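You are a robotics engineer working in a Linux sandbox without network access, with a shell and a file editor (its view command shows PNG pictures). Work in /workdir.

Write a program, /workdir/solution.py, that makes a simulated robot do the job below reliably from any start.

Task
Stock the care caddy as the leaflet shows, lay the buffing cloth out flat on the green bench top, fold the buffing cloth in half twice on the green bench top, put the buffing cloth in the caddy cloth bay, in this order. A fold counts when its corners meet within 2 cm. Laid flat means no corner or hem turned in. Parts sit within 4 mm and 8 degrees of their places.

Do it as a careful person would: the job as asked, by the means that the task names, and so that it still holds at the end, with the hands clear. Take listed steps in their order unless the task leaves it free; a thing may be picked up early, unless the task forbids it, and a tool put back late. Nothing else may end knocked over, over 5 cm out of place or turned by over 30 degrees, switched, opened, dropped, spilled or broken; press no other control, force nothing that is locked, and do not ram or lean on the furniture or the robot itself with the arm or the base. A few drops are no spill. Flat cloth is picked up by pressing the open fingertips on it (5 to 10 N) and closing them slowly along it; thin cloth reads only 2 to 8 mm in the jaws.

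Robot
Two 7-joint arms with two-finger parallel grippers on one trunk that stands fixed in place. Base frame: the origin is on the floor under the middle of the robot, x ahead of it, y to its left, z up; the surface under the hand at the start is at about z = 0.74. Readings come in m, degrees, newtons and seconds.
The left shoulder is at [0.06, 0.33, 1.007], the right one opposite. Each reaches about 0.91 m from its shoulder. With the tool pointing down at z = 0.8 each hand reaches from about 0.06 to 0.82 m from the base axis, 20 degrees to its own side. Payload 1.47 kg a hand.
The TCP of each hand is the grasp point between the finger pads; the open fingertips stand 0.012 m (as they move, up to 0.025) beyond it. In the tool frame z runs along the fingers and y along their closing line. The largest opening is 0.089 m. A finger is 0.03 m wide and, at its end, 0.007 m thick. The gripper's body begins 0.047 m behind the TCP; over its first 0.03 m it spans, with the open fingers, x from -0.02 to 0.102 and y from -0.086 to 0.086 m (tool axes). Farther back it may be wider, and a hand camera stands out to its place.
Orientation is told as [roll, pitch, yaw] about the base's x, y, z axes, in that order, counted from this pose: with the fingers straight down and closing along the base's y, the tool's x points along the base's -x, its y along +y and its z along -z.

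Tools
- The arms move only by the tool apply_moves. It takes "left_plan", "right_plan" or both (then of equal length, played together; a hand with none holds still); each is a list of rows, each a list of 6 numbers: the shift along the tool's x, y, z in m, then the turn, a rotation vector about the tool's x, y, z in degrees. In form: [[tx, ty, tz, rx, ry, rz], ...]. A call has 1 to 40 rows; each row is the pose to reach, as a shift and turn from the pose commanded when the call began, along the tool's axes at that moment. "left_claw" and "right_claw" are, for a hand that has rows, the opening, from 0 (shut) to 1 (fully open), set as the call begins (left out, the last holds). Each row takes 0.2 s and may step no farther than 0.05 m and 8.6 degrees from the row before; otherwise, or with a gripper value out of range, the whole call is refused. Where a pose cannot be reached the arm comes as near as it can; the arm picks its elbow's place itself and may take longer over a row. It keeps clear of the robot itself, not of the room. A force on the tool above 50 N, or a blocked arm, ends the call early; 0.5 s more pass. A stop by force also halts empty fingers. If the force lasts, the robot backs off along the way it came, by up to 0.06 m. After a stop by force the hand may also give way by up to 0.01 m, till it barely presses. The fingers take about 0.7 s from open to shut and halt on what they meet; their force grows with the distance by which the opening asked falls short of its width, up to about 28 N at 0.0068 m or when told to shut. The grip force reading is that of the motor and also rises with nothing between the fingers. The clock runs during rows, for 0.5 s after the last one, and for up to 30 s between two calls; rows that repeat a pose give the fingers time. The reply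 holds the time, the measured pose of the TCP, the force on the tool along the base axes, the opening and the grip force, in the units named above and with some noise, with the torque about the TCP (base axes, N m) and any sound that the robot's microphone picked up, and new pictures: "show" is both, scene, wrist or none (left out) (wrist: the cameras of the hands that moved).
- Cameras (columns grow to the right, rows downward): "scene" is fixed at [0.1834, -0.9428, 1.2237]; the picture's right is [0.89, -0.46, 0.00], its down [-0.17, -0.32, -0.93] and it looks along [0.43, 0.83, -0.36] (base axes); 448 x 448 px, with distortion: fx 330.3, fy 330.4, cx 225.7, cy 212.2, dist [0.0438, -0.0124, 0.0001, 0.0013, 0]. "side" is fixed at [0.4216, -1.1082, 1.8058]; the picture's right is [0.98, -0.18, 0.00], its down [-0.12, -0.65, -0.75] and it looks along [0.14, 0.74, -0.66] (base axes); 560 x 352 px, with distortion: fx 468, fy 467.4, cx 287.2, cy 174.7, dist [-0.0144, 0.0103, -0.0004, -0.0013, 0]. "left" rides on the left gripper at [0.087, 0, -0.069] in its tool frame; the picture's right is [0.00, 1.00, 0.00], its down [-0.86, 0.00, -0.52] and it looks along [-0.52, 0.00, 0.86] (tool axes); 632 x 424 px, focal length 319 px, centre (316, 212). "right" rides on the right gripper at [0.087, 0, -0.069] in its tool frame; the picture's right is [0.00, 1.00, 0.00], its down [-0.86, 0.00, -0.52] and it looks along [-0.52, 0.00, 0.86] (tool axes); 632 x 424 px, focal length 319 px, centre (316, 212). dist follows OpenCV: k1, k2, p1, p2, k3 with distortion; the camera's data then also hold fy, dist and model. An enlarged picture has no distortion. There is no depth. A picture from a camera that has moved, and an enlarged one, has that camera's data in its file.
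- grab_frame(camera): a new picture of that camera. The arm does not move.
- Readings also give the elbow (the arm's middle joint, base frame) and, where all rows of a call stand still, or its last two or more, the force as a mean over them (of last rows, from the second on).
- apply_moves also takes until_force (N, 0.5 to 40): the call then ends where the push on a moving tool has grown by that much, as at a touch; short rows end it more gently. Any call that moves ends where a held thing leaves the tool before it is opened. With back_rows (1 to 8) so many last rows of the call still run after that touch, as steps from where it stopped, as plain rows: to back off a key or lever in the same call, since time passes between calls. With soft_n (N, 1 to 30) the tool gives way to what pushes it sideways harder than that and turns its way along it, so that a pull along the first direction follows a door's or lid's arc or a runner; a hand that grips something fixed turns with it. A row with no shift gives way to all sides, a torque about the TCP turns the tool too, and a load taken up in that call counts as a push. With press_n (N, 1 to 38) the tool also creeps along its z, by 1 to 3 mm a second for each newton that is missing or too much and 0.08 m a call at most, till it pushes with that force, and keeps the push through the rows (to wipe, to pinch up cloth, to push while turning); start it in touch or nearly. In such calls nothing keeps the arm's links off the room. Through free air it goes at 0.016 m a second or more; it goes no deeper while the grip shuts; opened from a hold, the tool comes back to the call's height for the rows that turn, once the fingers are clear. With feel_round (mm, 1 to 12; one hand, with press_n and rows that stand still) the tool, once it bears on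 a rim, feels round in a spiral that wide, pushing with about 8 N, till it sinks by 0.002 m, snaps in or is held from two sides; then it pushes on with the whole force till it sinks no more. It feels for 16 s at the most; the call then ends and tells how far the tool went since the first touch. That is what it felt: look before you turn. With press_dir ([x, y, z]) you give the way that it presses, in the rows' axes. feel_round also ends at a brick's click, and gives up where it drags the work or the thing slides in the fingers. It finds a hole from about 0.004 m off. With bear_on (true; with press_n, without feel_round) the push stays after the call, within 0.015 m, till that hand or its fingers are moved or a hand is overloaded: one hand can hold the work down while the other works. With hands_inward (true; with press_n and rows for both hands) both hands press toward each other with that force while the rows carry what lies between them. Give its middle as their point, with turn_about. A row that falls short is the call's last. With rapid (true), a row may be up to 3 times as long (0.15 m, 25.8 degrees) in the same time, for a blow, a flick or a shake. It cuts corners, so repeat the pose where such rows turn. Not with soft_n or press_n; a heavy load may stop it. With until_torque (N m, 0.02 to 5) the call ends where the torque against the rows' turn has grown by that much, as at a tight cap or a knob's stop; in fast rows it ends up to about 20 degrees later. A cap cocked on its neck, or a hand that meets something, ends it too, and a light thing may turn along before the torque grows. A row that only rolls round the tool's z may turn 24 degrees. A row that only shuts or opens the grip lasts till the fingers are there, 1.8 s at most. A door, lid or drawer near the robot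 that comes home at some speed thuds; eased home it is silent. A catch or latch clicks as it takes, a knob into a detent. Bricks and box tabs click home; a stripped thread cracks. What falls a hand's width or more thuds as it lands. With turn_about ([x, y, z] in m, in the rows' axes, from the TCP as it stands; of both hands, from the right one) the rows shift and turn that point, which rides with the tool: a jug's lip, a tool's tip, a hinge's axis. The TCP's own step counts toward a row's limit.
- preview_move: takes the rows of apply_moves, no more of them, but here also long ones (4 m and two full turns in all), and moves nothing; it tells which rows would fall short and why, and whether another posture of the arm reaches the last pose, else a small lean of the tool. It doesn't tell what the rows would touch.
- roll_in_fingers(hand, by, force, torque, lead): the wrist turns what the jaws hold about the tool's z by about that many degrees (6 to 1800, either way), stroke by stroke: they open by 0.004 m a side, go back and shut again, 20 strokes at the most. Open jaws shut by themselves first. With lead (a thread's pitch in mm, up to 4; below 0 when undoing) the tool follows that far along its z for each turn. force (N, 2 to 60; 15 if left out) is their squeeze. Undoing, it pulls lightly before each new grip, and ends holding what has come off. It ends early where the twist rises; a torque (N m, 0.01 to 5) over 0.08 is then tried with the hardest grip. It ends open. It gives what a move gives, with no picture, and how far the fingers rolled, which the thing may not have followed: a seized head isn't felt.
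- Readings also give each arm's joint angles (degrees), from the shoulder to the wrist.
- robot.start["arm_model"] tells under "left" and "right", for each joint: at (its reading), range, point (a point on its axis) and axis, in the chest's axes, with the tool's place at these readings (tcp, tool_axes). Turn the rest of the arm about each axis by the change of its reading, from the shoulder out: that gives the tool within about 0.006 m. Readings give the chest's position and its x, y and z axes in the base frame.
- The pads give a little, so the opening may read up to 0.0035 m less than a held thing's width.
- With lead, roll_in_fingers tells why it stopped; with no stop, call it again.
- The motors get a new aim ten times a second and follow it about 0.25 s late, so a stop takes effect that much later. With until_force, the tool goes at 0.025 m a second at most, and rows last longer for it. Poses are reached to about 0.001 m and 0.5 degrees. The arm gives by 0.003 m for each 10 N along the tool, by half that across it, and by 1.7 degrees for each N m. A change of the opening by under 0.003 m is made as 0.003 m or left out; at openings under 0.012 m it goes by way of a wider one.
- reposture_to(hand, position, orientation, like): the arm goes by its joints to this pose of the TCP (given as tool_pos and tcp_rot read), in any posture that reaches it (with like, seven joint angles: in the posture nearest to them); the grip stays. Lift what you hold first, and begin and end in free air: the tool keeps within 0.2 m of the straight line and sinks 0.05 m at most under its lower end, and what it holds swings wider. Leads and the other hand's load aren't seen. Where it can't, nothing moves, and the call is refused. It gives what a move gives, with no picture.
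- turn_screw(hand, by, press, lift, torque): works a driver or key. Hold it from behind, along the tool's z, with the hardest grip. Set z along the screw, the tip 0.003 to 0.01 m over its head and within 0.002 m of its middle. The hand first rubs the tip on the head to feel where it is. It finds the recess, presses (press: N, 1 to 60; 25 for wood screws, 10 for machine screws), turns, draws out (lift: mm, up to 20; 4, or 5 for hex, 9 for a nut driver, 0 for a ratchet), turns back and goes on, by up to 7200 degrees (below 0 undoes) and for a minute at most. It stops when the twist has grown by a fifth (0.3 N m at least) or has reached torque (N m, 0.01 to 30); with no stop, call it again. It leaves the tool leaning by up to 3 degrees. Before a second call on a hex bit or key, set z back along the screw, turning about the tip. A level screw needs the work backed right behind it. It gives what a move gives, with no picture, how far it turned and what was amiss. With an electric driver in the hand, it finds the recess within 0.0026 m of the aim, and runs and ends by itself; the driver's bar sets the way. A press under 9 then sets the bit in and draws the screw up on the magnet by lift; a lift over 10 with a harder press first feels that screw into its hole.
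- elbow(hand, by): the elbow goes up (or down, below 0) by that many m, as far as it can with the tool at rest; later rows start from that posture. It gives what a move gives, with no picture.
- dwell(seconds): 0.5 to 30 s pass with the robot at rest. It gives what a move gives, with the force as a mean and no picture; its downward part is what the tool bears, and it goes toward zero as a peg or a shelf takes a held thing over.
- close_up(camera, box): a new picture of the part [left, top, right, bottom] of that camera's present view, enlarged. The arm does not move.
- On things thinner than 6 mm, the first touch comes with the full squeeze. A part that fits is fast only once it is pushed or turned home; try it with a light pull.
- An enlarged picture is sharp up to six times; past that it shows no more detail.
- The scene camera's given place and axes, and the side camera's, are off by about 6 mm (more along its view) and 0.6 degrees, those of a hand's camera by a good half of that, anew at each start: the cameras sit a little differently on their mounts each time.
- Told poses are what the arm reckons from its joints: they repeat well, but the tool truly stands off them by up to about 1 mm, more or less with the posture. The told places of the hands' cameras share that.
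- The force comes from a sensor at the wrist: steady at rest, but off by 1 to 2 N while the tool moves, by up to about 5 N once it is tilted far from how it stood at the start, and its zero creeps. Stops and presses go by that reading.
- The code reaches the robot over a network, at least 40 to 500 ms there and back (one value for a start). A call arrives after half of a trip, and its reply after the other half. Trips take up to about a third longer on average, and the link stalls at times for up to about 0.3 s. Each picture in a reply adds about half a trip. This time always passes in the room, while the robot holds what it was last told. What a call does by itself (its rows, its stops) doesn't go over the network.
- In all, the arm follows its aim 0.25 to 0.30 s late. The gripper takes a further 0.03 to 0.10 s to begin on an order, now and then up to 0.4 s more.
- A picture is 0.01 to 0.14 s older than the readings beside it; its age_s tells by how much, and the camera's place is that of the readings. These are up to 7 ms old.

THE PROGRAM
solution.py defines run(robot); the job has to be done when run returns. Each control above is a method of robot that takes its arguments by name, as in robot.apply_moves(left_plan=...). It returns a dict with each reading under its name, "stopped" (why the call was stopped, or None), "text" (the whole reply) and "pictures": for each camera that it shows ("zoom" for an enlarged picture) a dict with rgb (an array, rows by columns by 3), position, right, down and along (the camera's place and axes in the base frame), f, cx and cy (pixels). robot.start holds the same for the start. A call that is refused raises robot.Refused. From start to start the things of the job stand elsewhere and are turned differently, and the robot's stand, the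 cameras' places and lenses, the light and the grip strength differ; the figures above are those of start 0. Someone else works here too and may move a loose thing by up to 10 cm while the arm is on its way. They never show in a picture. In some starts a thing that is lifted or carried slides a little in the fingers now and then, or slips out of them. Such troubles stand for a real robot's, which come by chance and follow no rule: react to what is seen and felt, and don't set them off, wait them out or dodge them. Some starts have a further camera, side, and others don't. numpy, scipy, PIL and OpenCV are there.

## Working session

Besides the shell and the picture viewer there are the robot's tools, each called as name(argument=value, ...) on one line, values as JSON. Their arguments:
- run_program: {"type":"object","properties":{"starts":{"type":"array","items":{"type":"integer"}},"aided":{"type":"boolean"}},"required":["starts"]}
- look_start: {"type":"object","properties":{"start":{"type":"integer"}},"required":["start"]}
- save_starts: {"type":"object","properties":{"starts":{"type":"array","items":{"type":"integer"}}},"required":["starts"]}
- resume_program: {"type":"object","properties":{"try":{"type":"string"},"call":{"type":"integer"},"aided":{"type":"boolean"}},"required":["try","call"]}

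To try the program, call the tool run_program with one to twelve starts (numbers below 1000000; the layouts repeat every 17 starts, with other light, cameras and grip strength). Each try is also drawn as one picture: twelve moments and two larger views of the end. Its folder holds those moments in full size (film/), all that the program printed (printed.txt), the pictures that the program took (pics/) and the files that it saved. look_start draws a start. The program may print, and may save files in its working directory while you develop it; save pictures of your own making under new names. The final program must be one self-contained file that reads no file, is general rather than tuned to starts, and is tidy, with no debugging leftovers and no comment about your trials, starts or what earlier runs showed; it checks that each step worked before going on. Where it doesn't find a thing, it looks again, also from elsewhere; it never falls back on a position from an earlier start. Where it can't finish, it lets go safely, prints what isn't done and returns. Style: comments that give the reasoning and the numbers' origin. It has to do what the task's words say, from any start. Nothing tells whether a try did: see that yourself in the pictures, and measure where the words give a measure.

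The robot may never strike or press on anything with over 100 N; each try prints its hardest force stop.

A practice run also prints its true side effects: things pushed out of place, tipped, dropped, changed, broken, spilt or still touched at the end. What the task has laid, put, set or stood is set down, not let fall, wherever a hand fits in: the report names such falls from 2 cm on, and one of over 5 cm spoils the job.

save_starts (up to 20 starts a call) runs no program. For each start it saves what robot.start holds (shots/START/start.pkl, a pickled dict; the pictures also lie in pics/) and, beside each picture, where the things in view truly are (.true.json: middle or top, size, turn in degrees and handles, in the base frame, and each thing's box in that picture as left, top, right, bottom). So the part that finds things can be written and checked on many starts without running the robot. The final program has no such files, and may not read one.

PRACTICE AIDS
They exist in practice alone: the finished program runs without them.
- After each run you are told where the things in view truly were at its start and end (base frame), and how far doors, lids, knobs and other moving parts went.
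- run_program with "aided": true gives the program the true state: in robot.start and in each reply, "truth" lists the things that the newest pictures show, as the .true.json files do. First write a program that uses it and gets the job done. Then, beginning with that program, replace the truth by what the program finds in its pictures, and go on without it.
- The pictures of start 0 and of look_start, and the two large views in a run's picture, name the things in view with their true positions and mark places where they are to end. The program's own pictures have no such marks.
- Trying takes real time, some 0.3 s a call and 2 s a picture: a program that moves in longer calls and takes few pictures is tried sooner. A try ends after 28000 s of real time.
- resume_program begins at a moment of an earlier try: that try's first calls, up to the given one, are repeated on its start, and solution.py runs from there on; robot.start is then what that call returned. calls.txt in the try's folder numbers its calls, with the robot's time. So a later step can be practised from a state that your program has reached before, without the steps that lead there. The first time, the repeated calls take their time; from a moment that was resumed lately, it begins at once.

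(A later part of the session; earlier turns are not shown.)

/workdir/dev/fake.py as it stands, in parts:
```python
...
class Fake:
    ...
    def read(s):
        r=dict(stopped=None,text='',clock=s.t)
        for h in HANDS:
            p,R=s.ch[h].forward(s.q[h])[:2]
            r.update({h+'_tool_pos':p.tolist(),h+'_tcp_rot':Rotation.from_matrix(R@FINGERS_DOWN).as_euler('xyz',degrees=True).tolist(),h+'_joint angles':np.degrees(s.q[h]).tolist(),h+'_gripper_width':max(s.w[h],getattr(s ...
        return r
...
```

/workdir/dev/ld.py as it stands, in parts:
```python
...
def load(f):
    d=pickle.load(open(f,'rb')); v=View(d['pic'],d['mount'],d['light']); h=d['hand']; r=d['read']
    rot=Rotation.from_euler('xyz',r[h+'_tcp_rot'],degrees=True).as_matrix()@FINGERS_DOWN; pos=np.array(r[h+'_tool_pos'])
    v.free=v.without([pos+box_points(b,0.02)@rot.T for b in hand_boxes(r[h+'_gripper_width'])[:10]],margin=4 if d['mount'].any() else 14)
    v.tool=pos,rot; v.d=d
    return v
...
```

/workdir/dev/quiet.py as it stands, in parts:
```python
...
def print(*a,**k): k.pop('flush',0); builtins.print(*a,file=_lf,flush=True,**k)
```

```bash
cd /workdir; cat dev/a_motion.py | sed -n 20,470p
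```

```text
CAMERA_AT = np.array([0.087, 0.0, -0.069])  # in the tool's frame


class Failed(Exception):
    """A step could not be done; the text says which."""


def tip_length(opening):
    """How far the fingertips stand beyond the TCP. They swing on links, from
    0.012 m when open to 0.025 m (the values between: touched on the bench)."""
    return float(np.interp(opening, [0.0, 0.022, 0.044, 0.067, 0.089],
                           [0.0242, 0.025, 0.0237, 0.0195, 0.012]))


def hand_boxes(opening):
    """The hand as boxes (two corners each, tool frame), measured in pictures
    of one hand taken by the other. The first ten are the fingers and their links."""
    tip, pad = tip_length(opening), opening / 2
    finger = [(0.0, 0.008, 0.008), (0.008, 0.040, 0.014), (0.040, 0.052, 0.024),
              (0.052, 0.064, 0.033), (0.064, 0.095, 0.044)]     # from and to (behind the tip), thickness
    boxes = [[(-0.016, side * pad, tip - end), (0.016, side * (pad + thick), tip - start)]
             for side in (1, -1) for start, end, thick in finger]
    boxes += [[(-0.024, -0.053, -0.100), (0.030, 0.053, -0.047)],     # body
              [(-0.038, -0.053, -0.190), (0.038, 0.053, -0.100)],
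              [(-0.058, -0.016, -0.122), (-0.030, 0.016, -0.080)],    # box on its back
              [(0.030, -0.006, -0.130), (0.075, 0.006, -0.090)],      # the camera and its stalk
              [(0.073, -0.016, -0.100), (0.112, 0.016, -0.063)]]
    return np.array(boxes)


def box_points(box, spacing):
    """Points on a box's faces, corners included, at most `spacing` apart."""
    counts = np.ceil(np.abs(box[1] - box[0]) / spacing).astype(int) + 1
    index = np.indices(counts).reshape(3, -1).T
    index = index[((index == 0) | (index == counts - 1)).any(1)]
    return box[0] + index / (counts - 1) * (box[1] - box[0])


def hand_points(opening, spacing=0.011):
    return np.vstack([box_points(box, spacing) for box in hand_boxes(opening)])


class Block:
    """An obstacle: a box whose upright edges are rounded by `radius`, so also a cylinder."""

    def __init__(self, centre, axes, half, radius=0.0):
        self.centre, self.axes, self.half, self.radius = centre, axes, np.array(half), radius

    def points(self):
        return self.centre + box_points(np.array([-self.half, self.half]), 0.05) @ self.axes.T

    def distance(self, points):
        beyond = np.maximum(np.abs((points - self.centre) @ self.axes) - self.half, 0)
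        sideways = np.maximum(np.hypot(beyond[..., 0], beyond[..., 1]) - self.radius, 0)
        return np.hypot(sideways, beyond[..., 2])


def turn(axis, angle):
    """Rotation matrix about a unit axis, angle in radians (Rodrigues)."""
    x, y, z = axis
    cross = np.array([[0, -z, y], [z, 0, -x], [-y, x, 0]])
    return np.eye(3) + np.sin(angle) * cross + (1 - np.cos(angle)) * cross @ cross


def rotvec(matrix):
    return Rotation.from_matrix(matrix).as_rotvec()


def heading(degrees):
    """Level unit vector at that angle from the base's x."""
    return np.array([np.cos(np.radians(degrees)), np.sin(np.radians(degrees)), 0.0])


def bearing(vector):
    return float(np.degrees(np.arctan2(vector[1], vector[0])))


def wrap(degrees, period=360.0):
    return (degrees + period / 2) % period - period / 2


def unit(vector):
    return np.asarray(vector, float) / max(np.linalg.norm(vector), 1e-9)


def at(xy, z):
    return np.array([xy[0], xy[1], z], float)


def attitude(yaw, lean=0.0, toward=0.0):
    """Tool axes: fingers down, turned by yaw, then leant so that the tips
    swing by `lean` degrees toward the heading `toward`."""
    return (turn(np.cross(heading(toward), UP), np.radians(lean))
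            @ turn(UP, np.radians(yaw)) @ FINGERS_DOWN)


# ---------------------------------------------------------------------------
# Kinematics. The robot does not keep its arms off the room, so every path is
# first played through on this model.
# ---------------------------------------------------------------------------
class Chain:
    """One arm, built from robot.start["arm_model"]."""

    HAND = hand_points(0.06, spacing=0.035)

    def __init__(self, model, chest):
        self.zero = np.radians(model["at"])
        self.limits = np.radians(model["range"])
        self.points = np.array(model["point"]) + chest
        self.axes = np.array([unit(a) for a in model["axis"]])
        self.tcp = np.array(model["tcp"]) + chest
        self.tool = np.array(model["tool_axes"]).T
        self.shoulder = self.points[0]

    def forward(self, q):
        """TCP, tool axes, and each joint's point and axis at the angles q."""
        rot, shift = np.eye(3), np.zeros(3)
        points, axes = np.empty((7, 3)), np.empty((7, 3))
        for i in range(7):
            points[i] = rot @ self.points[i] + shift
            axes[i] = rot @ self.axes[i]
            rot = rot @ turn(self.axes[i], q[i] - self.zero[i])
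            shift = points[i] - rot @ self.points[i]
        return rot @ self.tcp + shift, rot @ self.tool, points, axes

    @staticmethod
    def swivel(points):
        """Angle of the elbow about the line shoulder-wrist; 0 is on top, and
        it grows toward the robot's left."""
        line = unit(points[4] - points[0])
        left = unit(np.cross(UP, line))
        elbow = points[3] - points[0]
        return np.arctan2(elbow @ left, elbow @ np.cross(line, left))

    def solve(self, q, pos, rot, swivel=None, rounds=8):
        """Joint angles for a pose by least-norm steps from q, which is how
        the robot itself picks its elbow. None if the pose is not reached."""
        q = np.array(q, float)
        for _ in range(rounds):
            p, r, points, axes = self.forward(q)
            error = np.r_[pos - p, rotvec(rot @ r.T)]
            jac = np.vstack([np.cross(axes, p - points).T, axes.T])
            if swivel is not None:
                now = self.swivel(points)
                slope = [(self.swivel(self.forward(q + 1e-4 * e)[2]) - now) / 1e-4
                         for e in np.eye(7)]
                jac = np.vstack([jac, 0.2 * np.array(slope)])
                error = np.r_[error, 0.2 * (swivel - now)]
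            if np.abs(error).max() < 3e-4:
                return q
            step = jac.T @ np.linalg.solve(jac @ jac.T + 1e-5 * np.eye(len(error)), error)
            q += step * min(1.0, 0.4 / np.abs(step).max())
        return None

    def posture(self, pos, rot, swivel, like=None):
        """Joint angles with the elbow above, swung by `swivel` (radians). The shoulder's three
        joints can put it there in two ways; the one is taken that is nearer to the angles `like`."""
        azimuth = np.radians(bearing(pos - self.shoulder))
        sense = self.axes[0][2]        # the left arm counts its odd joints the other way
        side = np.sign(swivel)
        seed = np.array([sense * (azimuth + 1.3 * side), 0.5 * abs(side),
                         -sense * 1.3 * side, 1.9, 0.0, 1.2, 0.0])
        r = self.forward(seed)[1]
        seed[6] = sense * np.arctan2(rot[:, 0] @ r[:, 1], rot[:, 0] @ r[:, 0])
        q = self.solve(seed, pos, rot, swivel, rounds=40)
        if q is None:
            return None
        twins = np.array([q, np.r_[q[0] + np.pi, -q[1], q[2] + np.pi, q[3:]]])
        twins[:, 0::2] = wrap(twins[:, 0::2], 2 * np.pi)
        if like is None or np.argmin(np.abs(twins - like)[:, :3].sum(1)) == 0:
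            return twins[0]
        return self.solve(twins[1], pos, rot, swivel)

    def spheres(self, q):
        """Centres and radii of spheres round the links and on the hand. The
        housings at the elbow stand 0.115 m out to one side, those at the wrist 0.08 m."""
        p, r, points, axes = self.forward(q)
        elbow, wrist = points[3], points[4]
        housing = elbow + 0.07 * axes[3]
        arm = [elbow, housing, points[2], 0.6 * housing + 0.4 * wrist, 0.3 * elbow + 0.7 * wrist,
               wrist + 0.035 * axes[5], wrist - 0.035 * axes[5], points[6]]
        return (np.vstack([arm, p - 0.21 * r[:, 2], p + self.HAND @ r.T]),
                np.r_[np.full(9, 0.048), np.zeros(len(self.HAND))])


def between(start, goal, share, spin):
    """The pose part of the way from start to goal. `spin` adds whole turns
    about the fingers' axis, to go round the way that joint 7 has room for."""
    (p0, r0), (p1, r1) = start, goal
    axis = np.cross(r0[:, 2], r1[:, 2])
    swing = np.arctan2(np.linalg.norm(axis), r0[:, 2] @ r1[:, 2])
    axis = unit(axis)
    rest = (turn(axis, swing) @ r0).T @ r1
    twist = np.arctan2(rest[1, 0], rest[0, 0]) + 2 * np.pi * spin
    return (p0 + share * (p1 - p0), turn(axis, share * swing) @ r0 @ turn(UP, share * twist),
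            np.degrees(np.hypot(swing, twist)))


class Rig:
    """The robot, moved by poses in the base frame."""

    # Swivels of the elbows to choose from, the usual one first. The left elbow leans inward, away
    # from the wall, and so far that the upper arm does not pass the upright, where it could flip.
    SWIVELS = {"left": np.radians([-30, -45, -37, -60, -15, -75, 20, 40]), "right": np.radians([0, -25, -50, 20])}
    # Room kept to the joints' ends (degrees): near them the robot swings its elbow.
    MARGIN = np.radians([[12, 12, 12, 22, 12, 12, 35], [12, 12, 12, 10, 12, 12, 35]])

    def __init__(self, robot):
        self.robot = robot
        self.now = robot.start
        chest = np.array(robot.start["chest position"])
        self.chain = {h: Chain(robot.start["arm_model"][h], chest) for h in HANDS}
        self.mount = {h: np.zeros(6) for h in HANDS}   # the cameras' errors, once measured
        self.light = {}                                # the green top's colour in each
        self.wall_y = None
        self.obstacles = []      # Blocks that the whole arm keeps off

    def call(self, name, **args):
        reply = getattr(self.robot, name)(**args)
        if "left_tool_pos" in reply:
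            self.now = reply
        return reply

    def pose(self, hand):
        rot = Rotation.from_euler("xyz", self.now[hand + "_tcp_rot"], degrees=True)
        return np.array(self.now[hand + "_tool_pos"]), rot.as_matrix() @ FINGERS_DOWN

    def joints(self):
        return {h: np.radians(self.now[h + "_joint angles"]) for h in HANDS}

    def opening(self, hand):
        return self.now[hand + "_gripper_width"]

    # -- planning -------------------------------------------------------------
    def off_the_room(self, centres, radii):
        """The least distance of these spheres from the wall and the obstacles."""
        wall = np.inf if self.wall_y is None else (self.wall_y - centres[:, 1] - radii).min()
        return min([wall] + [(block.distance(centres) - radii).min() for block in self.obstacles])

    def room(self, joints, hands):
        """The least distance of these arms from the wall, the obstacles and the other arm. The
        robot itself halts where a link comes within 0.03 m of the other arm, so that much is taken off."""
        spheres = {h: self.chain[h].spheres(joints[h]) for h in HANDS}
        (left, left_radii), (right, right_radii) = spheres.values()
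        link = (left_radii[:, None] + right_radii) > 0
        least = (cdist(left, right) - left_radii[:, None] - right_radii - np.where(link, 0.035, 0.012)).min()
        return min([least] + [self.off_the_room(*spheres[h]) for h in hands])

    def slack(self, joints, hands):
        """The least room that any joint has beyond its margin (radians). An upper arm that
        comes upright with the elbow bent sideways can flip over, so that counts as an end too."""
        least = np.inf
        for q, limits in ((joints[h], self.chain[h].limits) for h in hands):
            upright = max(abs(q[1]) - np.radians(15), 0.6 - abs(np.sin(q[2])))
            least = min(least, upright, (np.array([q - limits[:, 0], limits[:, 1] - q]) - self.MARGIN).min())
        return least

    def follow(self, joints, rows, lenient=False):
        """Joint angles after the hands' rows, or None if an arm falls short or comes
        too near a joint's end or an obstacle (unless it is leaving). What was planned
        is done leniently, as an elbow is never quite where the plan had it."""
        slack = min(self.slack(joints, rows) - 0.03, 0) - 0.12 * lenient
        room = min(self.room(joints, rows) - 0.004, 0.008) - 0.004 * lenient
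        joints = dict(joints)
        for poses in zip(*rows.values()):
            for hand, pose in zip(rows, poses):
                joints[hand] = self.chain[hand].solve(joints[hand], *pose)
                if joints[hand] is None:
                    return None
            if self.slack(joints, rows) < slack or self.room(joints, rows) < room:
                return None
        return joints

    def way(self, paths, joints=None, lenient=False):
        """The whole turns about the fingers (see `between`) with which the hands get along
        their paths, and the joint angles then; None for both if they can't."""
        joints = joints or self.joints()
        starts = {h: self.chain[h].forward(joints[h])[:2] for h in paths}
        for turns in itertools.product((0, 1, -1), repeat=len(paths)):
            spins = dict(zip(paths, turns))
            end = self.follow(joints, self.rows(starts, paths, 0.05, 12.0, spins), lenient)
            if end is not None:
                return spins, end
        return None, None

    def harmless(self, paths):
        """Whether the arms touch nothing on these paths, though they may fall short or swing their elbows."""
        for hand, poses in self.rows({h: self.pose(h) for h in paths}, paths, 0.01, 4.0).items():
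            chain, q = self.chain[hand], self.joints()[hand]
            least = min(self.off_the_room(*chain.spheres(q)) - 0.002, 0.02)
            for pose in poses:
                nearer = chain.solve(q, *pose)
                q = q if nearer is None else nearer
                if self.off_the_room(*chain.spheres(q)) < least:
                    return False
        return True

    def postures(self, poses, choices=None, room=0.012):
        """One after another, the joint angles that put these hands at their poses with that much room."""
        found = {h: {} for h in poses}
        orders = itertools.product(*(range(len(self.SWIVELS[h][:choices])) for h in poses))
        for order in sorted(orders, key=sum):
            joints = self.joints()
            for hand, i in zip(poses, order):
                if i not in found[hand]:
                    usual = found[hand].get(0)
                    q = self.chain[hand].posture(*poses[hand], self.SWIVELS[hand][i], usual)
                    # The elbow has to get there from its usual place without the upper arm passing the upright.
                    found[hand][i] = None if i and q is not None and q[1] * usual[1] < 0 and abs(usual[1]) > 0.26 else q
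                joints[hand] = found[hand][i]
                if found[hand].get(0) is None:      # out of reach, whatever the elbow does
                    return
            if all(q is not None for q in joints.values()):
                if self.slack(joints, poses) >= 0 and self.room(joints, poses) >= room:
                    yield joints

    def rehearsals(self, paths, choices=None, room=0.012):
        """One after another, the joint angles at the paths' first poses from which the hands get through the rest."""
        starts = {h: path[0] for h, path in paths.items()}
        rows = self.rows(starts, {h: path[1:] for h, path in paths.items()}, 0.06, 15.0)
        return (joints for joints in self.postures(starts, choices, room) if self.follow(joints, rows) is not None)

    def rehearse(self, paths, choices=None):
        return next(self.rehearsals(paths, choices), None)

    def fits(self, hand, poses):
        """Whether the hand, in its usual posture, can go through these poses."""
        return self.rehearse({hand: poses}, choices=1) is not None

    @staticmethod
    def rows(starts, paths, step, degrees, spins=None):
        """The hands' paths, cut alike into rows of at most step and degrees."""
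        here = dict(starts)
        rows = {h: [] for h in paths}
        for i in range(len(next(iter(paths.values())))):
            spin = {h: spins[h] if spins and i == 0 else 0 for h in paths}
            count = max(max(np.linalg.norm(paths[h][i][0] - here[h][0]) / step,
                            between(here[h], paths[h][i], 0, spin[h])[2] / degrees) for h in paths)
            count = max(1, int(np.ceil(count)))
            for h in paths:
                rows[h] += [between(here[h], paths[h][i], k / count, spin[h])[:2]
                            for k in range(1, count + 1)]
                here[h] = paths[h][i]
        return rows

    # -- moving ---------------------------------------------------------------
    def play(self, paths, step=0.04, degrees=8.0, hold=0, grip=None, anyway=False, **options):
        """Move the hands together through their lists of (position, axes).
        `anyway` is for short moves, such as letting go, that need not go well as long as they are harmless."""
        spins = self.way(paths)[0] or self.way(paths, lenient=True)[0]
        if spins is None and not (anyway and self.harmless(paths)):
            raise Failed(f"there is no clear way for the {' and '.join(paths)} arm")
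        starts = {h: self.pose(h) for h in paths}
        rows = {h: r + r[-1:] * hold for h, r in self.rows(starts, paths, step, degrees, spins).items()}
        for first in range(0, len(next(iter(rows.values()))), 40):
            for h in paths:
                pos, rot = starts[h]
                part = rows[h][first:first + 40]
                options[h + "_plan"] = [np.r_[(p - pos) @ rot, np.degrees(rotvec(rot.T @ r))].tolist()
                                        for p, r in part]
                if grip is not None:
                    options[h + "_claw"] = float(np.clip(grip / FULL_OPENING, 0, 1))
                starts[h] = part[-1]
            reply = self.call("apply_moves", **options)
            if reply["stopped"]:
                break
        return reply

    def go(self, hand, pos, rot=None, **options):
        rot = self.pose(hand)[1] if rot is None else rot
        return self.play({hand: [(np.asarray(pos, float), rot)]}, **options)

    def grip(self, hands, opening, rows=1, **options):
        """Set the opening (m) with the arms at rest."""
        for h in [hands] if isinstance(hands, str) else hands:
            options[h + "_plan"] = [[0.0] * 6] * rows
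            options[h + "_claw"] = float(np.clip(opening / FULL_OPENING, 0, 1))
        return self.call("apply_moves", **options)

    def swing_elbow(self, hand, goal=None, tolerance=8.0):
        """Bring the elbow to where it is at the joint angles `goal`, or to its usual place. The robot goes there
        by its joints; the tool then dips by 15 mm in a step of 25 degrees, or by 2.5 mm in one of 10. From a posture of
        another kind it swings wide, which is only done high above the things: False if it is not done for that reason."""
        chain, (pos, rot), joints = self.chain[hand], self.pose(hand), self.joints()
        now = chain.swivel(chain.forward(joints[hand])[2])
        swivel = self.SWIVELS[hand][0] if goal is None else chain.swivel(chain.forward(goal)[2])
        last = chain.posture(pos, rot, swivel, goal)
        if last is None or np.abs(last - joints[hand]).max() < np.radians(tolerance):
            return True
        if self.slack({**joints, hand: last}, [hand]) < -0.2 or self.room({**joints, hand: last}, [hand]) < 0:
            return True
        steps, step = [joints[hand]], np.radians(10 if pos[2] < BENCH + 0.07 else 25)
        for value in np.linspace(now, swivel, int(np.ceil(abs(swivel - now) / step)) + 1)[1:-1]:
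            q = chain.solve(steps[-1], pos, rot, value, rounds=30)
            if q is not None and self.slack({hand: q}, [hand]) > -0.15:
                steps.append(q)
        steps.append(last)
        for passed in (np.linspace(a, b, 9) for a, b in zip(steps, steps[1:])):
            swept = np.array([chain.spheres(q)[0][-len(chain.HAND):] for q in passed])
            room = min(self.room({**joints, hand: q}, [hand]) for q in passed)
            if np.abs(swept - swept[0]).max() > 0.03 and (swept[..., 2].min() < BENCH + 0.14 or room < -0.03):
                return False
        try:
            for q in steps[1:]:
                self.call("reposture_to", hand=hand, position=pos.tolist(),
                          orientation=list(self.now[hand + "_tcp_rot"]), like=np.degrees(q).tolist())
        except self.robot.Refused:
            pass        # nothing has moved then, and the next move is checked from where the elbow is
        return True

    def prepare(self, paths):
        """Swing the elbows, if need be, so that the hands get along these paths. False if they can't."""
        if self.way(paths)[0] is not None:
            return True
        room = min(self.room(self.joints(), paths) - 0.004, 0.012)
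        for joints in itertools.islice(self.rehearsals({h: [self.pose(h)] + p for h, p in paths.items()}, room=room), 3):
            for hand in paths:
                self.swing_elbow(hand, joints[hand], 2.0)
            if self.way(paths)[0] is not None:
                return True
        return self.way(paths, lenient=True)[0] is not None

    def insist(self, *choices, **options):
        """A short move that has to be made: the first of these paths that is clear, or else is harmless."""
        tests = (lambda paths: self.way(paths, lenient=True)[0], self.prepare, self.harmless)
        return self.play(next((paths for test in tests for paths in choices if test(paths)), choices[0]), anyway=True, **options)
```

```bash
cd /workdir; head -12 runs/114_start100/calls.txt | cut -c1-300; cat dev/dbg.py | head -70; cat dev/quiet.py dev/r1.py; ls runs/114_start99 | head -30; cat dev/fake.py | head -80
```

```text
1 5.1 s apply_moves
2 6.7 s reposture_to
3 7.8 s apply_moves
4 8.7 s apply_moves
5 9.5 s apply_moves
6 10.4 s apply_moves
7 11.3 s apply_moves
8 12.2 s apply_moves
9 14.5 s apply_moves
10 15.3 s apply_moves
11 16.2 s apply_moves
12 17.0 s apply_moves


# ======================= DEBUG =======================
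import time,pickle,traceback
np.set_printoptions(precision=1,suppress=True,linewidth=170)
_Rig=Rig
class Rig(_Rig):
    def __init__(s,robot):
        super().__init__(robot); s.truth={}; s.t0=time.time(); s.n=0; s.note(robot.start); s.tag=''; s.log=[]
    def note(s,r):
        for t in r.get('truth') or []: s.truth[t['name']]=t
    def call(s,name,**a):
        if name=='reposture_to' and np.abs(np.radians(a['like'])-s.joints()[a['hand']]).max()>1: print('   WIDE',s.n+1,a['hand'],np.degrees(s.joints()[a['hand']]).round(),np.round(a['like']),a['position'])
        try: r=super().call(name,**a)
        except s.robot.Refused as e: print('   REFUSED',name,e,a.get('hand'),a.get('like'),np.degrees(s.joints()[a.get('hand','left')])); raise
        s.note(r); s.n+=1
        if 'other arm' in r['text']: print('   ARMS',round(s.room(s.joints(),[]),3),[np.degrees(q).round().tolist() for q in s.joints().values()])
        for l in r['text'].split('\n'):
            if not l.startswith(('left_','right_','clock','chest','stops so far','taken','left joints allow','right joints allow')) and 'times; it has' not in l and 'as much as was asked' not in l and l.strip(): s.log.append(f'{s.n} {l}'); QUIET and any(q in l for q in QUIET) or print('   !',s.n,l[:160])
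        return r
    def say(s,tag,h):
        r=s.now
        print(f"#{s.n} {tag} t={r['clock']} rt={time.time()-s.t0:.0f} {h[0]} p={r[h+'_tool_pos']} F={r[h+'_wrist_force']} w={r[h+'_gripper_width']} g={r[h+'_finger_force']} sw={np.degrees(Chain.swivel(s.chain[h].forward(s.joints()[h])[2])):.0f}",flush=True)
    def cloth(s):
        t=s.truth['buffing cloth']; print('  cloth',t['own_corners'],t['lies_open'],t['top_z']); return np.array(t['own_corners'])
    def play(s,paths,**k):
        try: return super().play(paths,**k)
        except Failed:
            J=s.joints(); rows=s.rows({h:s.pose(h) for h in paths},paths,0.04,10.)
            for ps in zip(*rows.values()):
                J2=dict(J,**{h:s.chain[h].solve(J[h],*p) for h,p in zip(rows,ps)}); bad=any(q is None for q in J2.values())
                if bad or s.slack(J2,rows)<0 or s.room(J2,rows)<0.008:
                    print('   WHY',list(rows),[(p[0]*1000).round() for p in ps],[np.degrees(q).round() for q in J.values()],None if bad else (round(s.slack(J2,rows),2),round(s.room(J2,rows),3))); break
                J=J2
            raise
QUIET=['head pan','hardest press']
_hand_view=hand_view
def hand_view(rig,hand,reply=None):
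    reply=reply or rig.call('grab_frame',camera=hand)
    v=_hand_view(rig,hand,reply); v.n=rig.n
    import sys
    pickle.dump(dict(pic=reply['pictures'].get('zoom') or reply['pictures'][hand],hand=hand,mount=rig.mount[hand],light=v.light,read={k:x for k,x in rig.now.items() if k not in('pictures','text')},truth=dict(rig.truth),who=sys._getframe(1).f_code.co_name),open(f'p{rig.n:03d}{hand[0]}.pkl','wb'))
    return v
# all prints go to a file, not to the reply
import builtins
_lf=open('log.txt','w')
def print(*a,**k): k.pop('flush',0); builtins.print(*a,file=_lf,flush=True,**k)
def _tr(s,g):
    t=s.rig.truth.get(g.part.name)
    if not t: return ''
    f,a=g.part_at(*s.rig.pose('right')); return (np.array(t['centre'])-f-a[:,2]*g.part.shape.height/2)@s.rig.pose('right')[1]*1e3,t['tilt']
def _d0(s,L):
    g=L['grasp']; print(f"#{s.rig.n} {g.part.key} up={g.part.upright()} yaw{g.yaw} p{g.pitch} sure={g.part.sure:.2f} low",(L['pose'][0]-g.part.pose[0])@L['rot']*1e3,round(L['agreed'],2),L['stopped'] or '')
def _d(s,L):
    g=L['grasp']; print(f"     held w={s.rig.opening('right')} dy={s.dy*1e3:.1f}",L['values']*[1e3,57.3],'match %.2f still %.2f'%(L['match'],L['still']),'true',*_tr(s,g))
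def _d2(s,L):
    g=L['grasp']; f=g.part_at(*s.rig.pose('right'))[0]; print('     in:',L['miss'][:2]*1e3,(f-L['seat'])*1e3,'misfit',round(s.bench.misfit,2),'t',s.rig.now['clock'])
Stocker.debug=_d; Stocker.debug2=_d2; Stocker.debug0=_d0
def run(robot):
    b=Bench(robot)
    try:
        b.look_round(); print('cad',b.caddy.pose*[1e3,1e3,57.3],round(b.caddy.misfit,2),[p.key for p in b.parts if p.pose is None])
        Stocker(b).stock()
    except Exception: print(traceback.format_exc()[-600:])
    print('rt',round(time.time()-b.rig.t0),b.rig.now['clock'],[p.key for p in b.parts if not p.seated])
calls.txt
film
film.png
log.txt
p000l.pkl
p000r.pkl
p007r.pkl
p009r.pkl
p011r.pkl
p013r.pkl
p015r.pkl
p018r.pkl
p020r.pkl
p023r.pkl
p028r.pkl
p030r.pkl
p033r.pkl
p035r.pkl
p038r.pkl
p043r.pkl
p045r.pkl
p048r.pkl
p052r.pkl
p054r.pkl
p057r.pkl
p059r.pkl
p062r.pkl
p067r.pkl
p069r.pkl
p071r.pkl
# kinematic stand-in for the robot, for trying plans offline
import sys,pickle,glob,json,time
exec(''.join(open(f).read() for f in sorted(glob.glob('/workdir/dev/[a-h]_*.py'))))
np.set_printoptions(precision=3,suppress=True,linewidth=170)
class Fake:
    def __init__(s,n):
        s.start=pickle.load(open(f'/workdir/shots/{n}/start.pkl','rb')); s.T={}
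        for f in glob.glob(f'/workdir/shots/{n}/pics/*.true.json'):
            for t in json.load(open(f))['things']: s.T[t['name']]=t
        s.ch={h:Chain(s.start['arm_model'][h],np.array(s.start['chest position'])) for h in HANDS}
        s.q={h:np.radians(s.start[h+'_joint angles']) for h in HANDS}; s.w={h:0.089 for h in HANDS}; s.t=0; s.rep=0
    def read(s):
        r=dict(stopped=None,text='',clock=s.t)
        for h in HANDS:
            p,R=s.ch[h].forward(s.q[h])[:2]
            r.update({h+'_tool_pos':p.tolist(),h+'_tcp_rot':Rotation.from_matrix(R@FINGERS_DOWN).as_euler('xyz',degrees=True).tolist(),h+'_joint angles':np.degrees(s.q[h]).tolist(),h+'_gripper_width':max(s.w[h],getattr(s,"least",0.007)),h+'_wrist_force':[0,0,0]})
        return r
    def apply_moves(s,**k):
        for h in HANDS:
            if h+'_plan' in k:
                p,R=s.ch[h].forward(s.q[h])[:2]; rows=k[h+'_plan']
                if k.get('until_force')==2.0: rows=rows[:3]
                for row in rows:
                    q=s.ch[h].solve(s.q[h],p+R@row[:3],R@Rotation.from_rotvec(row[3:],degrees=True).as_matrix(),rounds=20); s.q[h]=s.q[h] if q is None else q
                if h+'_claw' in k: s.w[h]=k[h+'_claw']*0.089
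        s.t+=0.2*len(rows)+0.7
        return s.read()
    def reposture_to(s,hand,position,orientation,like):
        s.q[hand]=np.radians(like); s.t+=2; s.rep+=1; return s.read()
def setup(n):
    r=Fake(n); b=Bench(r); g=b.rig; c=r.T['care caddy']['centre']; b.caddy=Caddy([c[0],c[1],0]); b.front=c[0]-0.254; g.wall_y=c[1]+0.667
    for p in b.parts: p.pose=p.seat(b.caddy); p.seated=True
    b.get_ready()
    b.park('left'); return r,b,g
```

View /workdir/runs/114_start96/film.png

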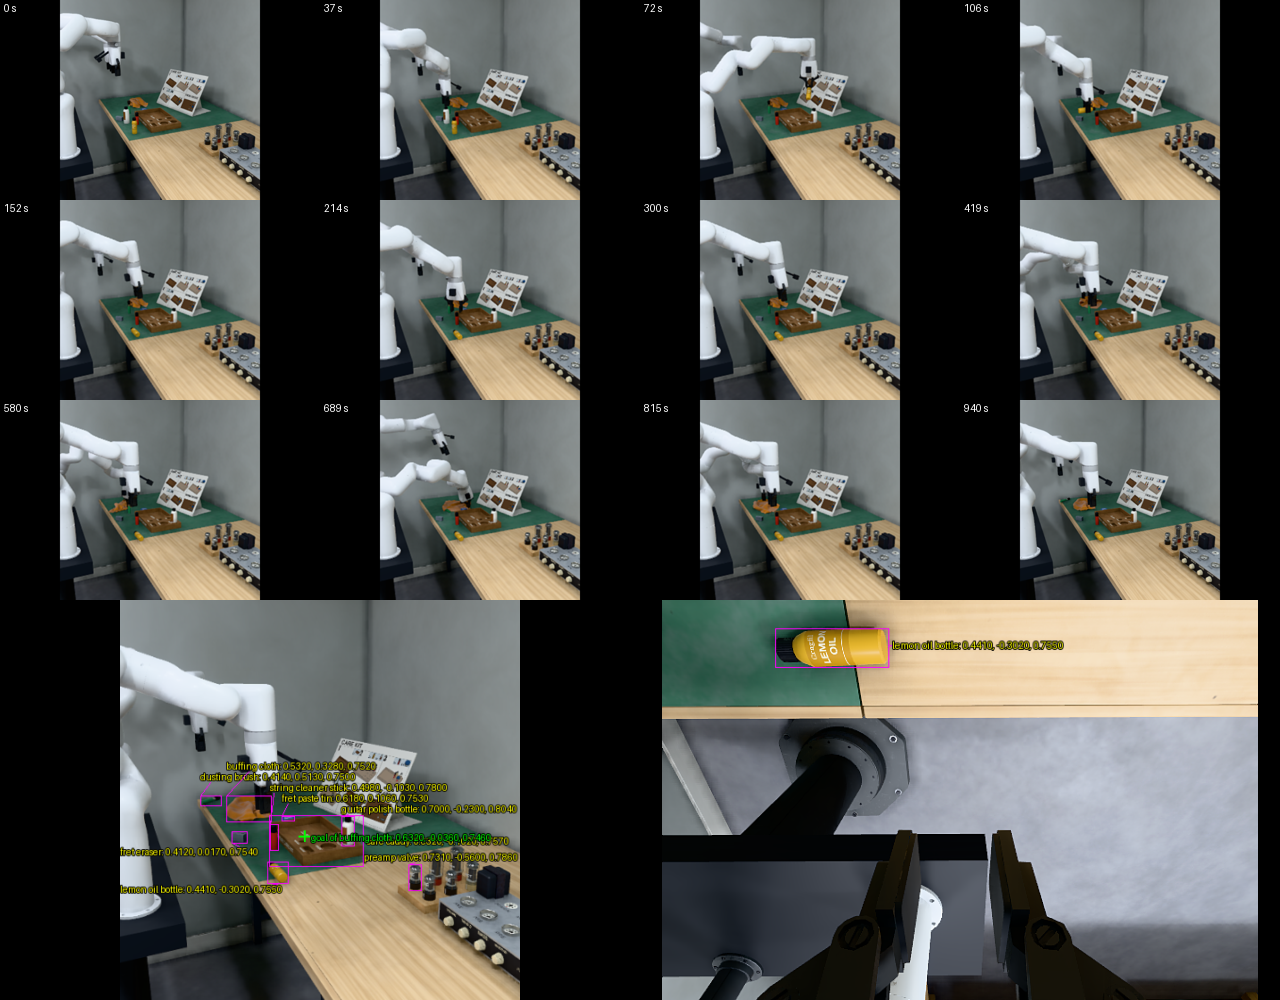

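```bash
cd /workdir; cat > dev/t_rep.py <<'E'
exec(open('/workdir/dev/fake.py').read())
run,a,b_=sys.argv[1],int(sys.argv[2]),int(sys.argv[3])
for f in sorted(glob.glob(f'/workdir/runs/{run}/p*r.pkl')):
    n=int(f.split('/p')[-1][:3])
    if a<=n<=b_:
        d=pickle.load(open(f,'rb')); t=d['truth'].get(sys.argv[4],{})
        print(n,d['who'],d['read']['clock'],d['read']['right_tool_pos'],d['read']['right_tcp_rot'],d['read']['right_gripper_width'],t.get('centre'),t.get('tilt'),t.get('turn'))
E
python3 dev/t_rep.py 114_start99 90 150 'fret eraser'; python3 dev/t_rep.py 114_start96 30 90 'lemon oil bottle'; python3 dev/t_rep.py 114_start97 80 150 'fret eraser'; grep -n "class Part" -A135 dev/c_find.py
```

```text
91 pick 154.9 [0.5394, -0.2433, 0.9005] [-0.1, -0.1, -158.4] 0.0315 [0.54, -0.241, 0.754] 0 None
94 pick 159.0 [0.5387, -0.2433, 0.7806] [0.2, 0.0, -158.3] 0.0315 [0.54, -0.241, 0.754] 0 None
96 note_grasp 160.8 [0.5388, -0.2432, 0.7809] [0.2, 0.0, -158.3] 0.0192 [0.54, -0.243, 0.754] 0 None
99 insert 165.9 [0.6163, -0.3292, 0.8305] [0.1, 0.0, -90.3] 0.0192 [0.617, -0.328, 0.804] 0 None
107 look_from 180.8 [0.6309, -0.3287, 0.999] [0.2, 7.8, -179.7] 0.0312 [0.54, -0.243, 0.754] 0 None
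109 look_from 184.2 [0.5355, -0.2451, 0.9149] [0.2, 0.2, -130.0] 0.0312 [0.54, -0.243, 0.754] 0 None
111 pick 186.7 [0.5403, -0.2433, 0.9003] [-0.1, 0.1, -153.7] 0.0312 [0.54, -0.243, 0.754] 0 None
113 look_from 189.4 [0.5539, -0.2442, 0.9993] [0.0, 7.8, 179.8] 0.0312 [0.54, -0.243, 0.754] 0 None
115 look_from 192.7 [0.5398, -0.2437, 0.9147] [0.1, 0.0, -129.9] 0.0312 [0.54, -0.243, 0.754] 0 None
117 pick 195.6 [0.5399, -0.2438, 0.8996] [0.1, 0.0, -154.4] 0.0312 [0.54, -0.243, 0.754] 0 None
119 look_from 198.1 [0.5534, -0.2436, 1.0004] [0.0, 8.1, -180.0] 0.0312 [0.54, -0.243, 0.754] 0 None
121 look_from 201.5 [0.5394, -0.2445, 0.9146] [-0.3, -0.1, -129.9] 0.0312 [0.54, -0.243, 0.754] 0 None
123 pick 204.2 [0.54, -0.2443, 0.8998] [0.3, 0.1, -155.1] 0.0312 [0.54, -0.243, 0.754] 0 None
125 look_from 206.7 [0.5538, -0.2444, 1.0005] [-0.1, 7.9, 179.8] 0.0312 [0.54, -0.243, 0.754] 0 None
127 look_from 210.0 [0.5401, -0.2437, 0.9142] [-0.1, 0.1, -129.9] 0.0312 [0.54, -0.243, 0.754] 0 None
139 look_from 231.6 [0.5234, -0.2429, 0.9991] [-0.5, 7.8, 179.9] 0.0312 [0.51, -0.243, 0.754] 0 None
141 look_from 235.0 [0.5096, -0.2455, 0.9144] [0.3, -0.3, -130.0] 0.0312 [0.51, -0.243, 0.754] 0 None
143 pick 237.5 [0.5101, -0.2448, 0.9004] [0.0, 0.1, -150.2] 0.0312 [0.51, -0.243, 0.754] 0 None
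145 look_from 239.9 [0.5239, -0.245, 0.9998] [-0.2, 8.0, 179.9] 0.0312 [0.51, -0.243, 0.754] 0 None
147 look_from 243.3 [0.5083, -0.2451, 0.9143] [-0.3, 0.0, -130.0] 0.0312 [0.51, -0.243, 0.754] 0 None
149 pick 245.8 [0.5112, -0.2443, 0.9003] [0.4, -0.2, -149.6] 0.0312 [0.51, -0.243, 0.754] 0 None
30 pick 58.5 [0.4399, -0.2329, 0.9005] [-0.1, 0.0, 179.9] 0.0412 [0.441, -0.231, 0.789] 0 None
33 pick 63.6 [0.4406, -0.2318, 0.807] [0.2, 0.0, -179.7] 0.0412 [0.441, -0.231, 0.789] 0 None
35 note_grasp 65.0 [0.4405, -0.2319, 0.807] [0.2, 0.1, -179.7] 0.03 [0.441, -0.232, 0.789] 0 None
38 insert 69.7 [0.6998, -0.1612, 0.8608] [0.2, -0.2, -120.0] 0.0208 [0.686, -0.186, 0.815] 51 None
46 look_from 85.1 [0.7139, -0.1624, 0.9995] [-0.4, 7.9, 179.9] 0.0408 [0.401, -0.232, 0.755] 90 None
48 look_from 88.7 [0.4037, -0.2298, 0.9141] [-0.1, 0.0, -129.9] 0.0408 [0.401, -0.232, 0.755] 90 None
60 look_from 119.7 [0.4535, -0.2401, 0.9994] [0.0, 7.9, -180.0] 0.0408 [0.439, -0.242, 0.755] 90 None
62 look_from 123.0 [0.4396, -0.2421, 0.9153] [0.2, 0.0, -129.9] 0.0408 [0.439, -0.242, 0.755] 90 None
64 pick 126.3 [0.4379, -0.2254, 0.8998] [-0.3, -34.8, -88.3] 0.0408 [0.439, -0.242, 0.755] 90 None
66 look_from 130.4 [0.4529, -0.2893, 1.0003] [0.0, 8.2, 179.8] 0.0408 [0.439, -0.242, 0.755] 90 None
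68 look_from 133.6 [0.4393, -0.242, 0.9144] [-0.1, -0.2, -130.0] 0.0408 [0.439, -0.242, 0.755] 90 None
70 pick 137.1 [0.4381, -0.2252, 0.9002] [0.2, -35.1, -88.9] 0.0408 [0.439, -0.242, 0.755] 90 None
72 look_from 141.2 [0.4533, -0.2898, 0.9995] [-0.1, 7.7, -179.9] 0.0408 [0.439, -0.242, 0.755] 90 None
74 look_from 144.4 [0.4387, -0.2418, 0.9149] [0.1, 0.0, -129.9] 0.0408 [0.439, -0.242, 0.755] 90 None
76 pick 147.9 [0.4386, -0.2251, 0.8998] [0.1, -34.9, -89.0] 0.0408 [0.439, -0.242, 0.755] 90 None
78 look_from 152.1 [0.4524, -0.2892, 0.9991] [0.1, 7.9, -180.0] 0.0408 [0.439, -0.242, 0.755] 90 None
80 look_from 155.3 [0.4386, -0.242, 0.9157] [0.1, 0.1, -129.8] 0.0408 [0.439, -0.242, 0.755] 90 None
80 pick 132.1 [0.3554, 0.219, 0.8999] [0.0, 0.0, 11.7] 0.0317 [0.356, 0.217, 0.754] 0 None
83 pick 137.6 [0.3557, 0.216, 0.7793] [0.0, 0.0, 13.2] 0.0317 [0.356, 0.217, 0.754] 0 None
85 note_grasp 139.5 [0.3555, 0.2161, 0.7794] [0.0, 0.0, 13.2] 0.0191 [0.356, 0.216, 0.754] 0 None
91 look_from 152.0 [0.3679, 0.217, 0.9994] [-0.1, 8.3, -179.9] 0.0304 [0.356, 0.216, 0.754] 0 None
94 look_from 156.9 [0.3558, 0.2168, 0.9154] [0.0, -0.2, -130.0] 0.0304 [0.356, 0.216, 0.754] 0 None
96 pick 162.5 [0.3557, 0.2165, 0.9001] [0.3, 0.0, 14.6] 0.0304 [0.356, 0.216, 0.754] 0 None
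99 pick 166.3 [0.3564, 0.2163, 0.781] [-0.1, -0.4, 13.0] 0.0304 [0.356, 0.216, 0.754] 0 None
101 note_grasp 168.0 [0.3563, 0.2167, 0.7813] [-0.1, -0.4, 13.0] 0.0191 [0.356, 0.217, 0.754] 0 None
107 look_from 179.8 [0.4128, 0.0807, 0.9993] [0.1, 7.8, -179.7] 0.0308 [0.368, 0.098, 0.75] 90 None
109 look_from 183.1 [0.3671, 0.0984, 0.9143] [0.0, 0.1, -130.2] 0.0308 [0.368, 0.098, 0.75] 90 None
111 pick 186.6 [0.381, 0.0997, 0.901] [0.0, -34.8, -174.5] 0.0607 [0.368, 0.098, 0.75] 90 None
113 look_from 189.5 [0.3678, 0.0982, 0.9993] [0.0, 7.8, -179.9] 0.0607 [0.368, 0.098, 0.75] 90 None
115 look_from 192.7 [0.3701, 0.0979, 0.9149] [0.2, -0.2, -130.2] 0.0607 [0.368, 0.098, 0.75] 90 None
117 pick 196.2 [0.3804, 0.1, 0.9004] [-0.2, -35.0, -174.4] 0.0607 [0.368, 0.098, 0.75] 90 None
119 look_from 199.2 [0.3672, 0.0982, 0.9994] [-0.2, 7.8, 179.9] 0.0607 [0.368, 0.098, 0.75] 90 None
121 look_from 202.4 [0.3702, 0.0983, 0.9141] [0.3, 0.0, -130.0] 0.0607 [0.368, 0.098, 0.75] 90 None
123 pick 205.8 [0.3808, 0.0994, 0.9005] [0.3, -35.0, -174.7] 0.0607 [0.368, 0.098, 0.75] 90 None
125 look_from 208.8 [0.3668, 0.0972, 0.9999] [-0.5, 8.0, 179.9] 0.0607 [0.368, 0.098, 0.75] 90 None
127 look_from 212.1 [0.369, 0.098, 0.9145] [0.1, 0.0, -130.3] 0.0607 [0.368, 0.098, 0.75] 90 None
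135 look_from 225.2 [0.3737, 0.0982, 0.9997] [-0.1, 8.1, 179.9] 0.0607 [0.296, 0.038, 0.75] 90 None
137 look_from 228.4 [0.296, 0.0385, 0.9145] [0.0, 0.0, -130.0] 0.0607 [0.296, 0.038, 0.75] 90 None
149 look_from 250.3 [0.3538, 0.0381, 0.9997] [0.0, 7.8, 179.9] 0.0616 [0.338, 0.038, 0.75] 90 None
369:class Part:
370-    """A thing for the caddy. `depth` is its pocket's, `hold` the height on it
371-    that the fingertips reach down to. `pose` is its foot and axes, once seen."""
372-
373-    SURE = 0.42     # of `find`'s measure: the parts mostly reach 0.6 to 0.9, other things under 0.35
374-
375-    def __init__(self, key, name, depth, hold, profile, core=(0.0, 0.0)):
376-        self.key, self.name, self.depth, self.hold = key, name, depth, hold
377-        self.shape = Shape(profile, core)
378-        self.round = not any(core)
379-        self.pose, self.seated = None, False
380-        self.askew = False      # whether it leans on something, so that `pose` is only rough
381-
382-    def seat(self, caddy):
383-        xy = Caddy.ROUND[self.key][:2] if self.round else Caddy.SLOT[:2]
384-        return caddy.point(xy, Caddy.TOP - self.depth), caddy.axes()
385-
386-    def block(self):
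387-        return self.shape.block(*self.pose)
388-
389-    def levels(self):
390-        """The heights of its lowest and its highest point."""
391-        heights = np.vstack(self.shape.bodies(*self.pose))[:, 2]
392-        return heights.min(), heights.max()
393-
394-    def over_pocket(self, caddy):
395-        return np.linalg.norm((self.block().centre - self.seat(caddy)[0])[:2]) < 0.02
396-
397-    def upright(self):
398-        return self.pose[1][2, 2] > 0.9
399-
400-    def stances(self, fallen):
401-        """The ways that the part can stand (or lie): its foot, from the point under its middle, and its axes."""
402-        if not fallen:
403-            return [(np.zeros(3), turn(UP, yaw))
404-                    for yaw in np.radians([0.0] if self.round else np.arange(0, 180, 12))]
405-        lying = [turn(UP, yaw) @ turn((0, 1, 0), np.pi / 2)
406-                 for yaw in np.radians(np.arange(0, 360 if self.round else 180, 12))]
407-        shape = self.shape
408-        return [((shape.radius + shape.core[0]) * UP - axes[:, 2] * shape.height / 2, axes) for axes in lying]
409-
410-    def find(self, view, mask, points, fallen=False, least=SURE):
411-        """The part's pose at one of these points, if colours and edges both
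412-        bear it out, and how well they do."""
413-        shape = self.shape
414-        blot = cv2.dilate(view.paint(shape.main) * mask, np.ones((7, 7)))
415-        middle = shape.spots[shape.main][0].mean(0)
416-        guesses = []
417-        for offset, axes in self.stances(fallen):
418-            feet = points[view.sample(blot, view.project(points + offset + axes @ middle)) > 0.5] + offset
419-            if len(feet):
420-                feet = feet[::1 + len(feet) // 3000]
421-                values = shape.likeness(view, feet, axes, mask)
422-                guesses += [(values[i], feet[i], axes) for i in np.argsort(-values)[:150] if values[i] > 0.25]
423-        best, best_value, tried = None, least, []
424-        for _, foot, axes in sorted(guesses, key=lambda g: -g[0]):
425-            if len(tried) < 3 and all(np.linalg.norm(foot - t) > 0.02 for t in tried):
426-                tried.append(foot)
427-                pose, agreed = self.refine(view, mask, (foot, axes), 0.012)
428-                value = agreed * np.sqrt(shape.likeness(view, pose[0][None], pose[1], mask)[0])
429-                if value > best_value:
430-                    best, best_value = pose, value
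431-        return best, best_value
432-
433-    def refine(self, view, mask, pose, span, above=0.0):
434-        """The pose, shifted by up to `span` and turned on its level till the
435-        edges fit; and the share of them that do."""
436-        foot, axes = pose
437-        middle = foot + axes[:, 2] * self.shape.height / 2
438-        turns = not self.round or axes[2, 2] < 0.9
439-
440-        def pose_of(values):
441-            spin = turn(UP, values[2:].sum() / 0.03)
442-            return middle + at(values, 0) + spin @ (foot - middle), spin @ axes
443-
444-        cell = 1.5 * np.linalg.norm(view.pos - middle) / view.f
445-        shifts = level_grid((-span, -span), (span, span), cell, 0).reshape(-1, 3)
446-        arcs = 0.03 * np.radians([0, -4, 4, -8, 8, -12, 12] if turns else [0])
447-        values = [self.shape.contrast(view, *pose_of(np.array([0, 0, arc])), shifts, mask, above) for arc in arcs]
448-        k, i = np.unravel_index(np.argmax(values), np.shape(values))
449-        values, agreed = self.shape.fit(view, pose_of, [*shifts[i, :2], arcs[k]][:2 + turns], mask, above)
450-        return pose_of(values), agreed
451-
452-
453-def leaflet_steps():
454-    """The parts, in the leaflet's three steps. Each stands upright in the pocket with its name."""
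455-    polish = Part("polish", "guitar polish bottle", 0.026, 0.050, [
456-        (0, 0, "white"), (0, 18.4, "white"), (1, 19, "white"), (20, 19, None), (80, 19, "white"),
457-        (84, 19, "white"), (91, 16, "white"), (96.3, 10.5, "black"), (111, 10.5, "black"),
458-        (112, 9.5, "black"), (112, 0, None)])
459-    oil = Part("oil", "lemon oil bottle", 0.026, 0.042, [
460-        (0, 0, "yellow"), (0, 14.6, "yellow"), (1, 15, "yellow"), (70, 15, "yellow"),
461-        (82, 10.5, "black"), (97, 10.5, "black"), (98, 9.5, "black"), (98, 0, None)])
462-    tin = Part("paste", "fret paste tin", 0.012, 0.014, [
463-        (0, 0, "metal"), (0, 23.5, "metal"), (15, 23.5, "blue"), (15.1, 24, "blue"), (26, 24, "blue"),
464-        (26, 17, None), (26, 0, None)])
465-    stick = Part("strings", "string cleaner stick", 0.026, 0.038, [
466-        (0, 0, "red"), (0, 10.3, "red"), (1, 10.8, "red"), (58, 10.8, "black"), (79.3, 11, "black"),
467-        (81, 9, "black"), (81, 0, None)])
468-    eraser = Part("eraser", "fret eraser", 0.014, 0.016, [
469-        (0, 0, "grey"), (0, 0.3, "grey"), (0.8, 1, "grey"), (27.2, 1, "grey"), (28, 0.3, "grey"),
470-        (28, 0, None)], core=(0.009, 0.024))
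471-    brush = Part("brush", "dusting brush", 0.026, 0.033, [
472-        (0, 0, "emerald"), (0, 8.6, "emerald"), (1, 9, "emerald"), (58, 8.8, "metal"), (70, 8.4, "black"),
473-        (89, 10.8, "black"), (96, 8.4, "black"), (100, 4, "black"), (100, 0, None)])
474-    return [[polish, oil], [tin, stick], [eraser, brush]]
```

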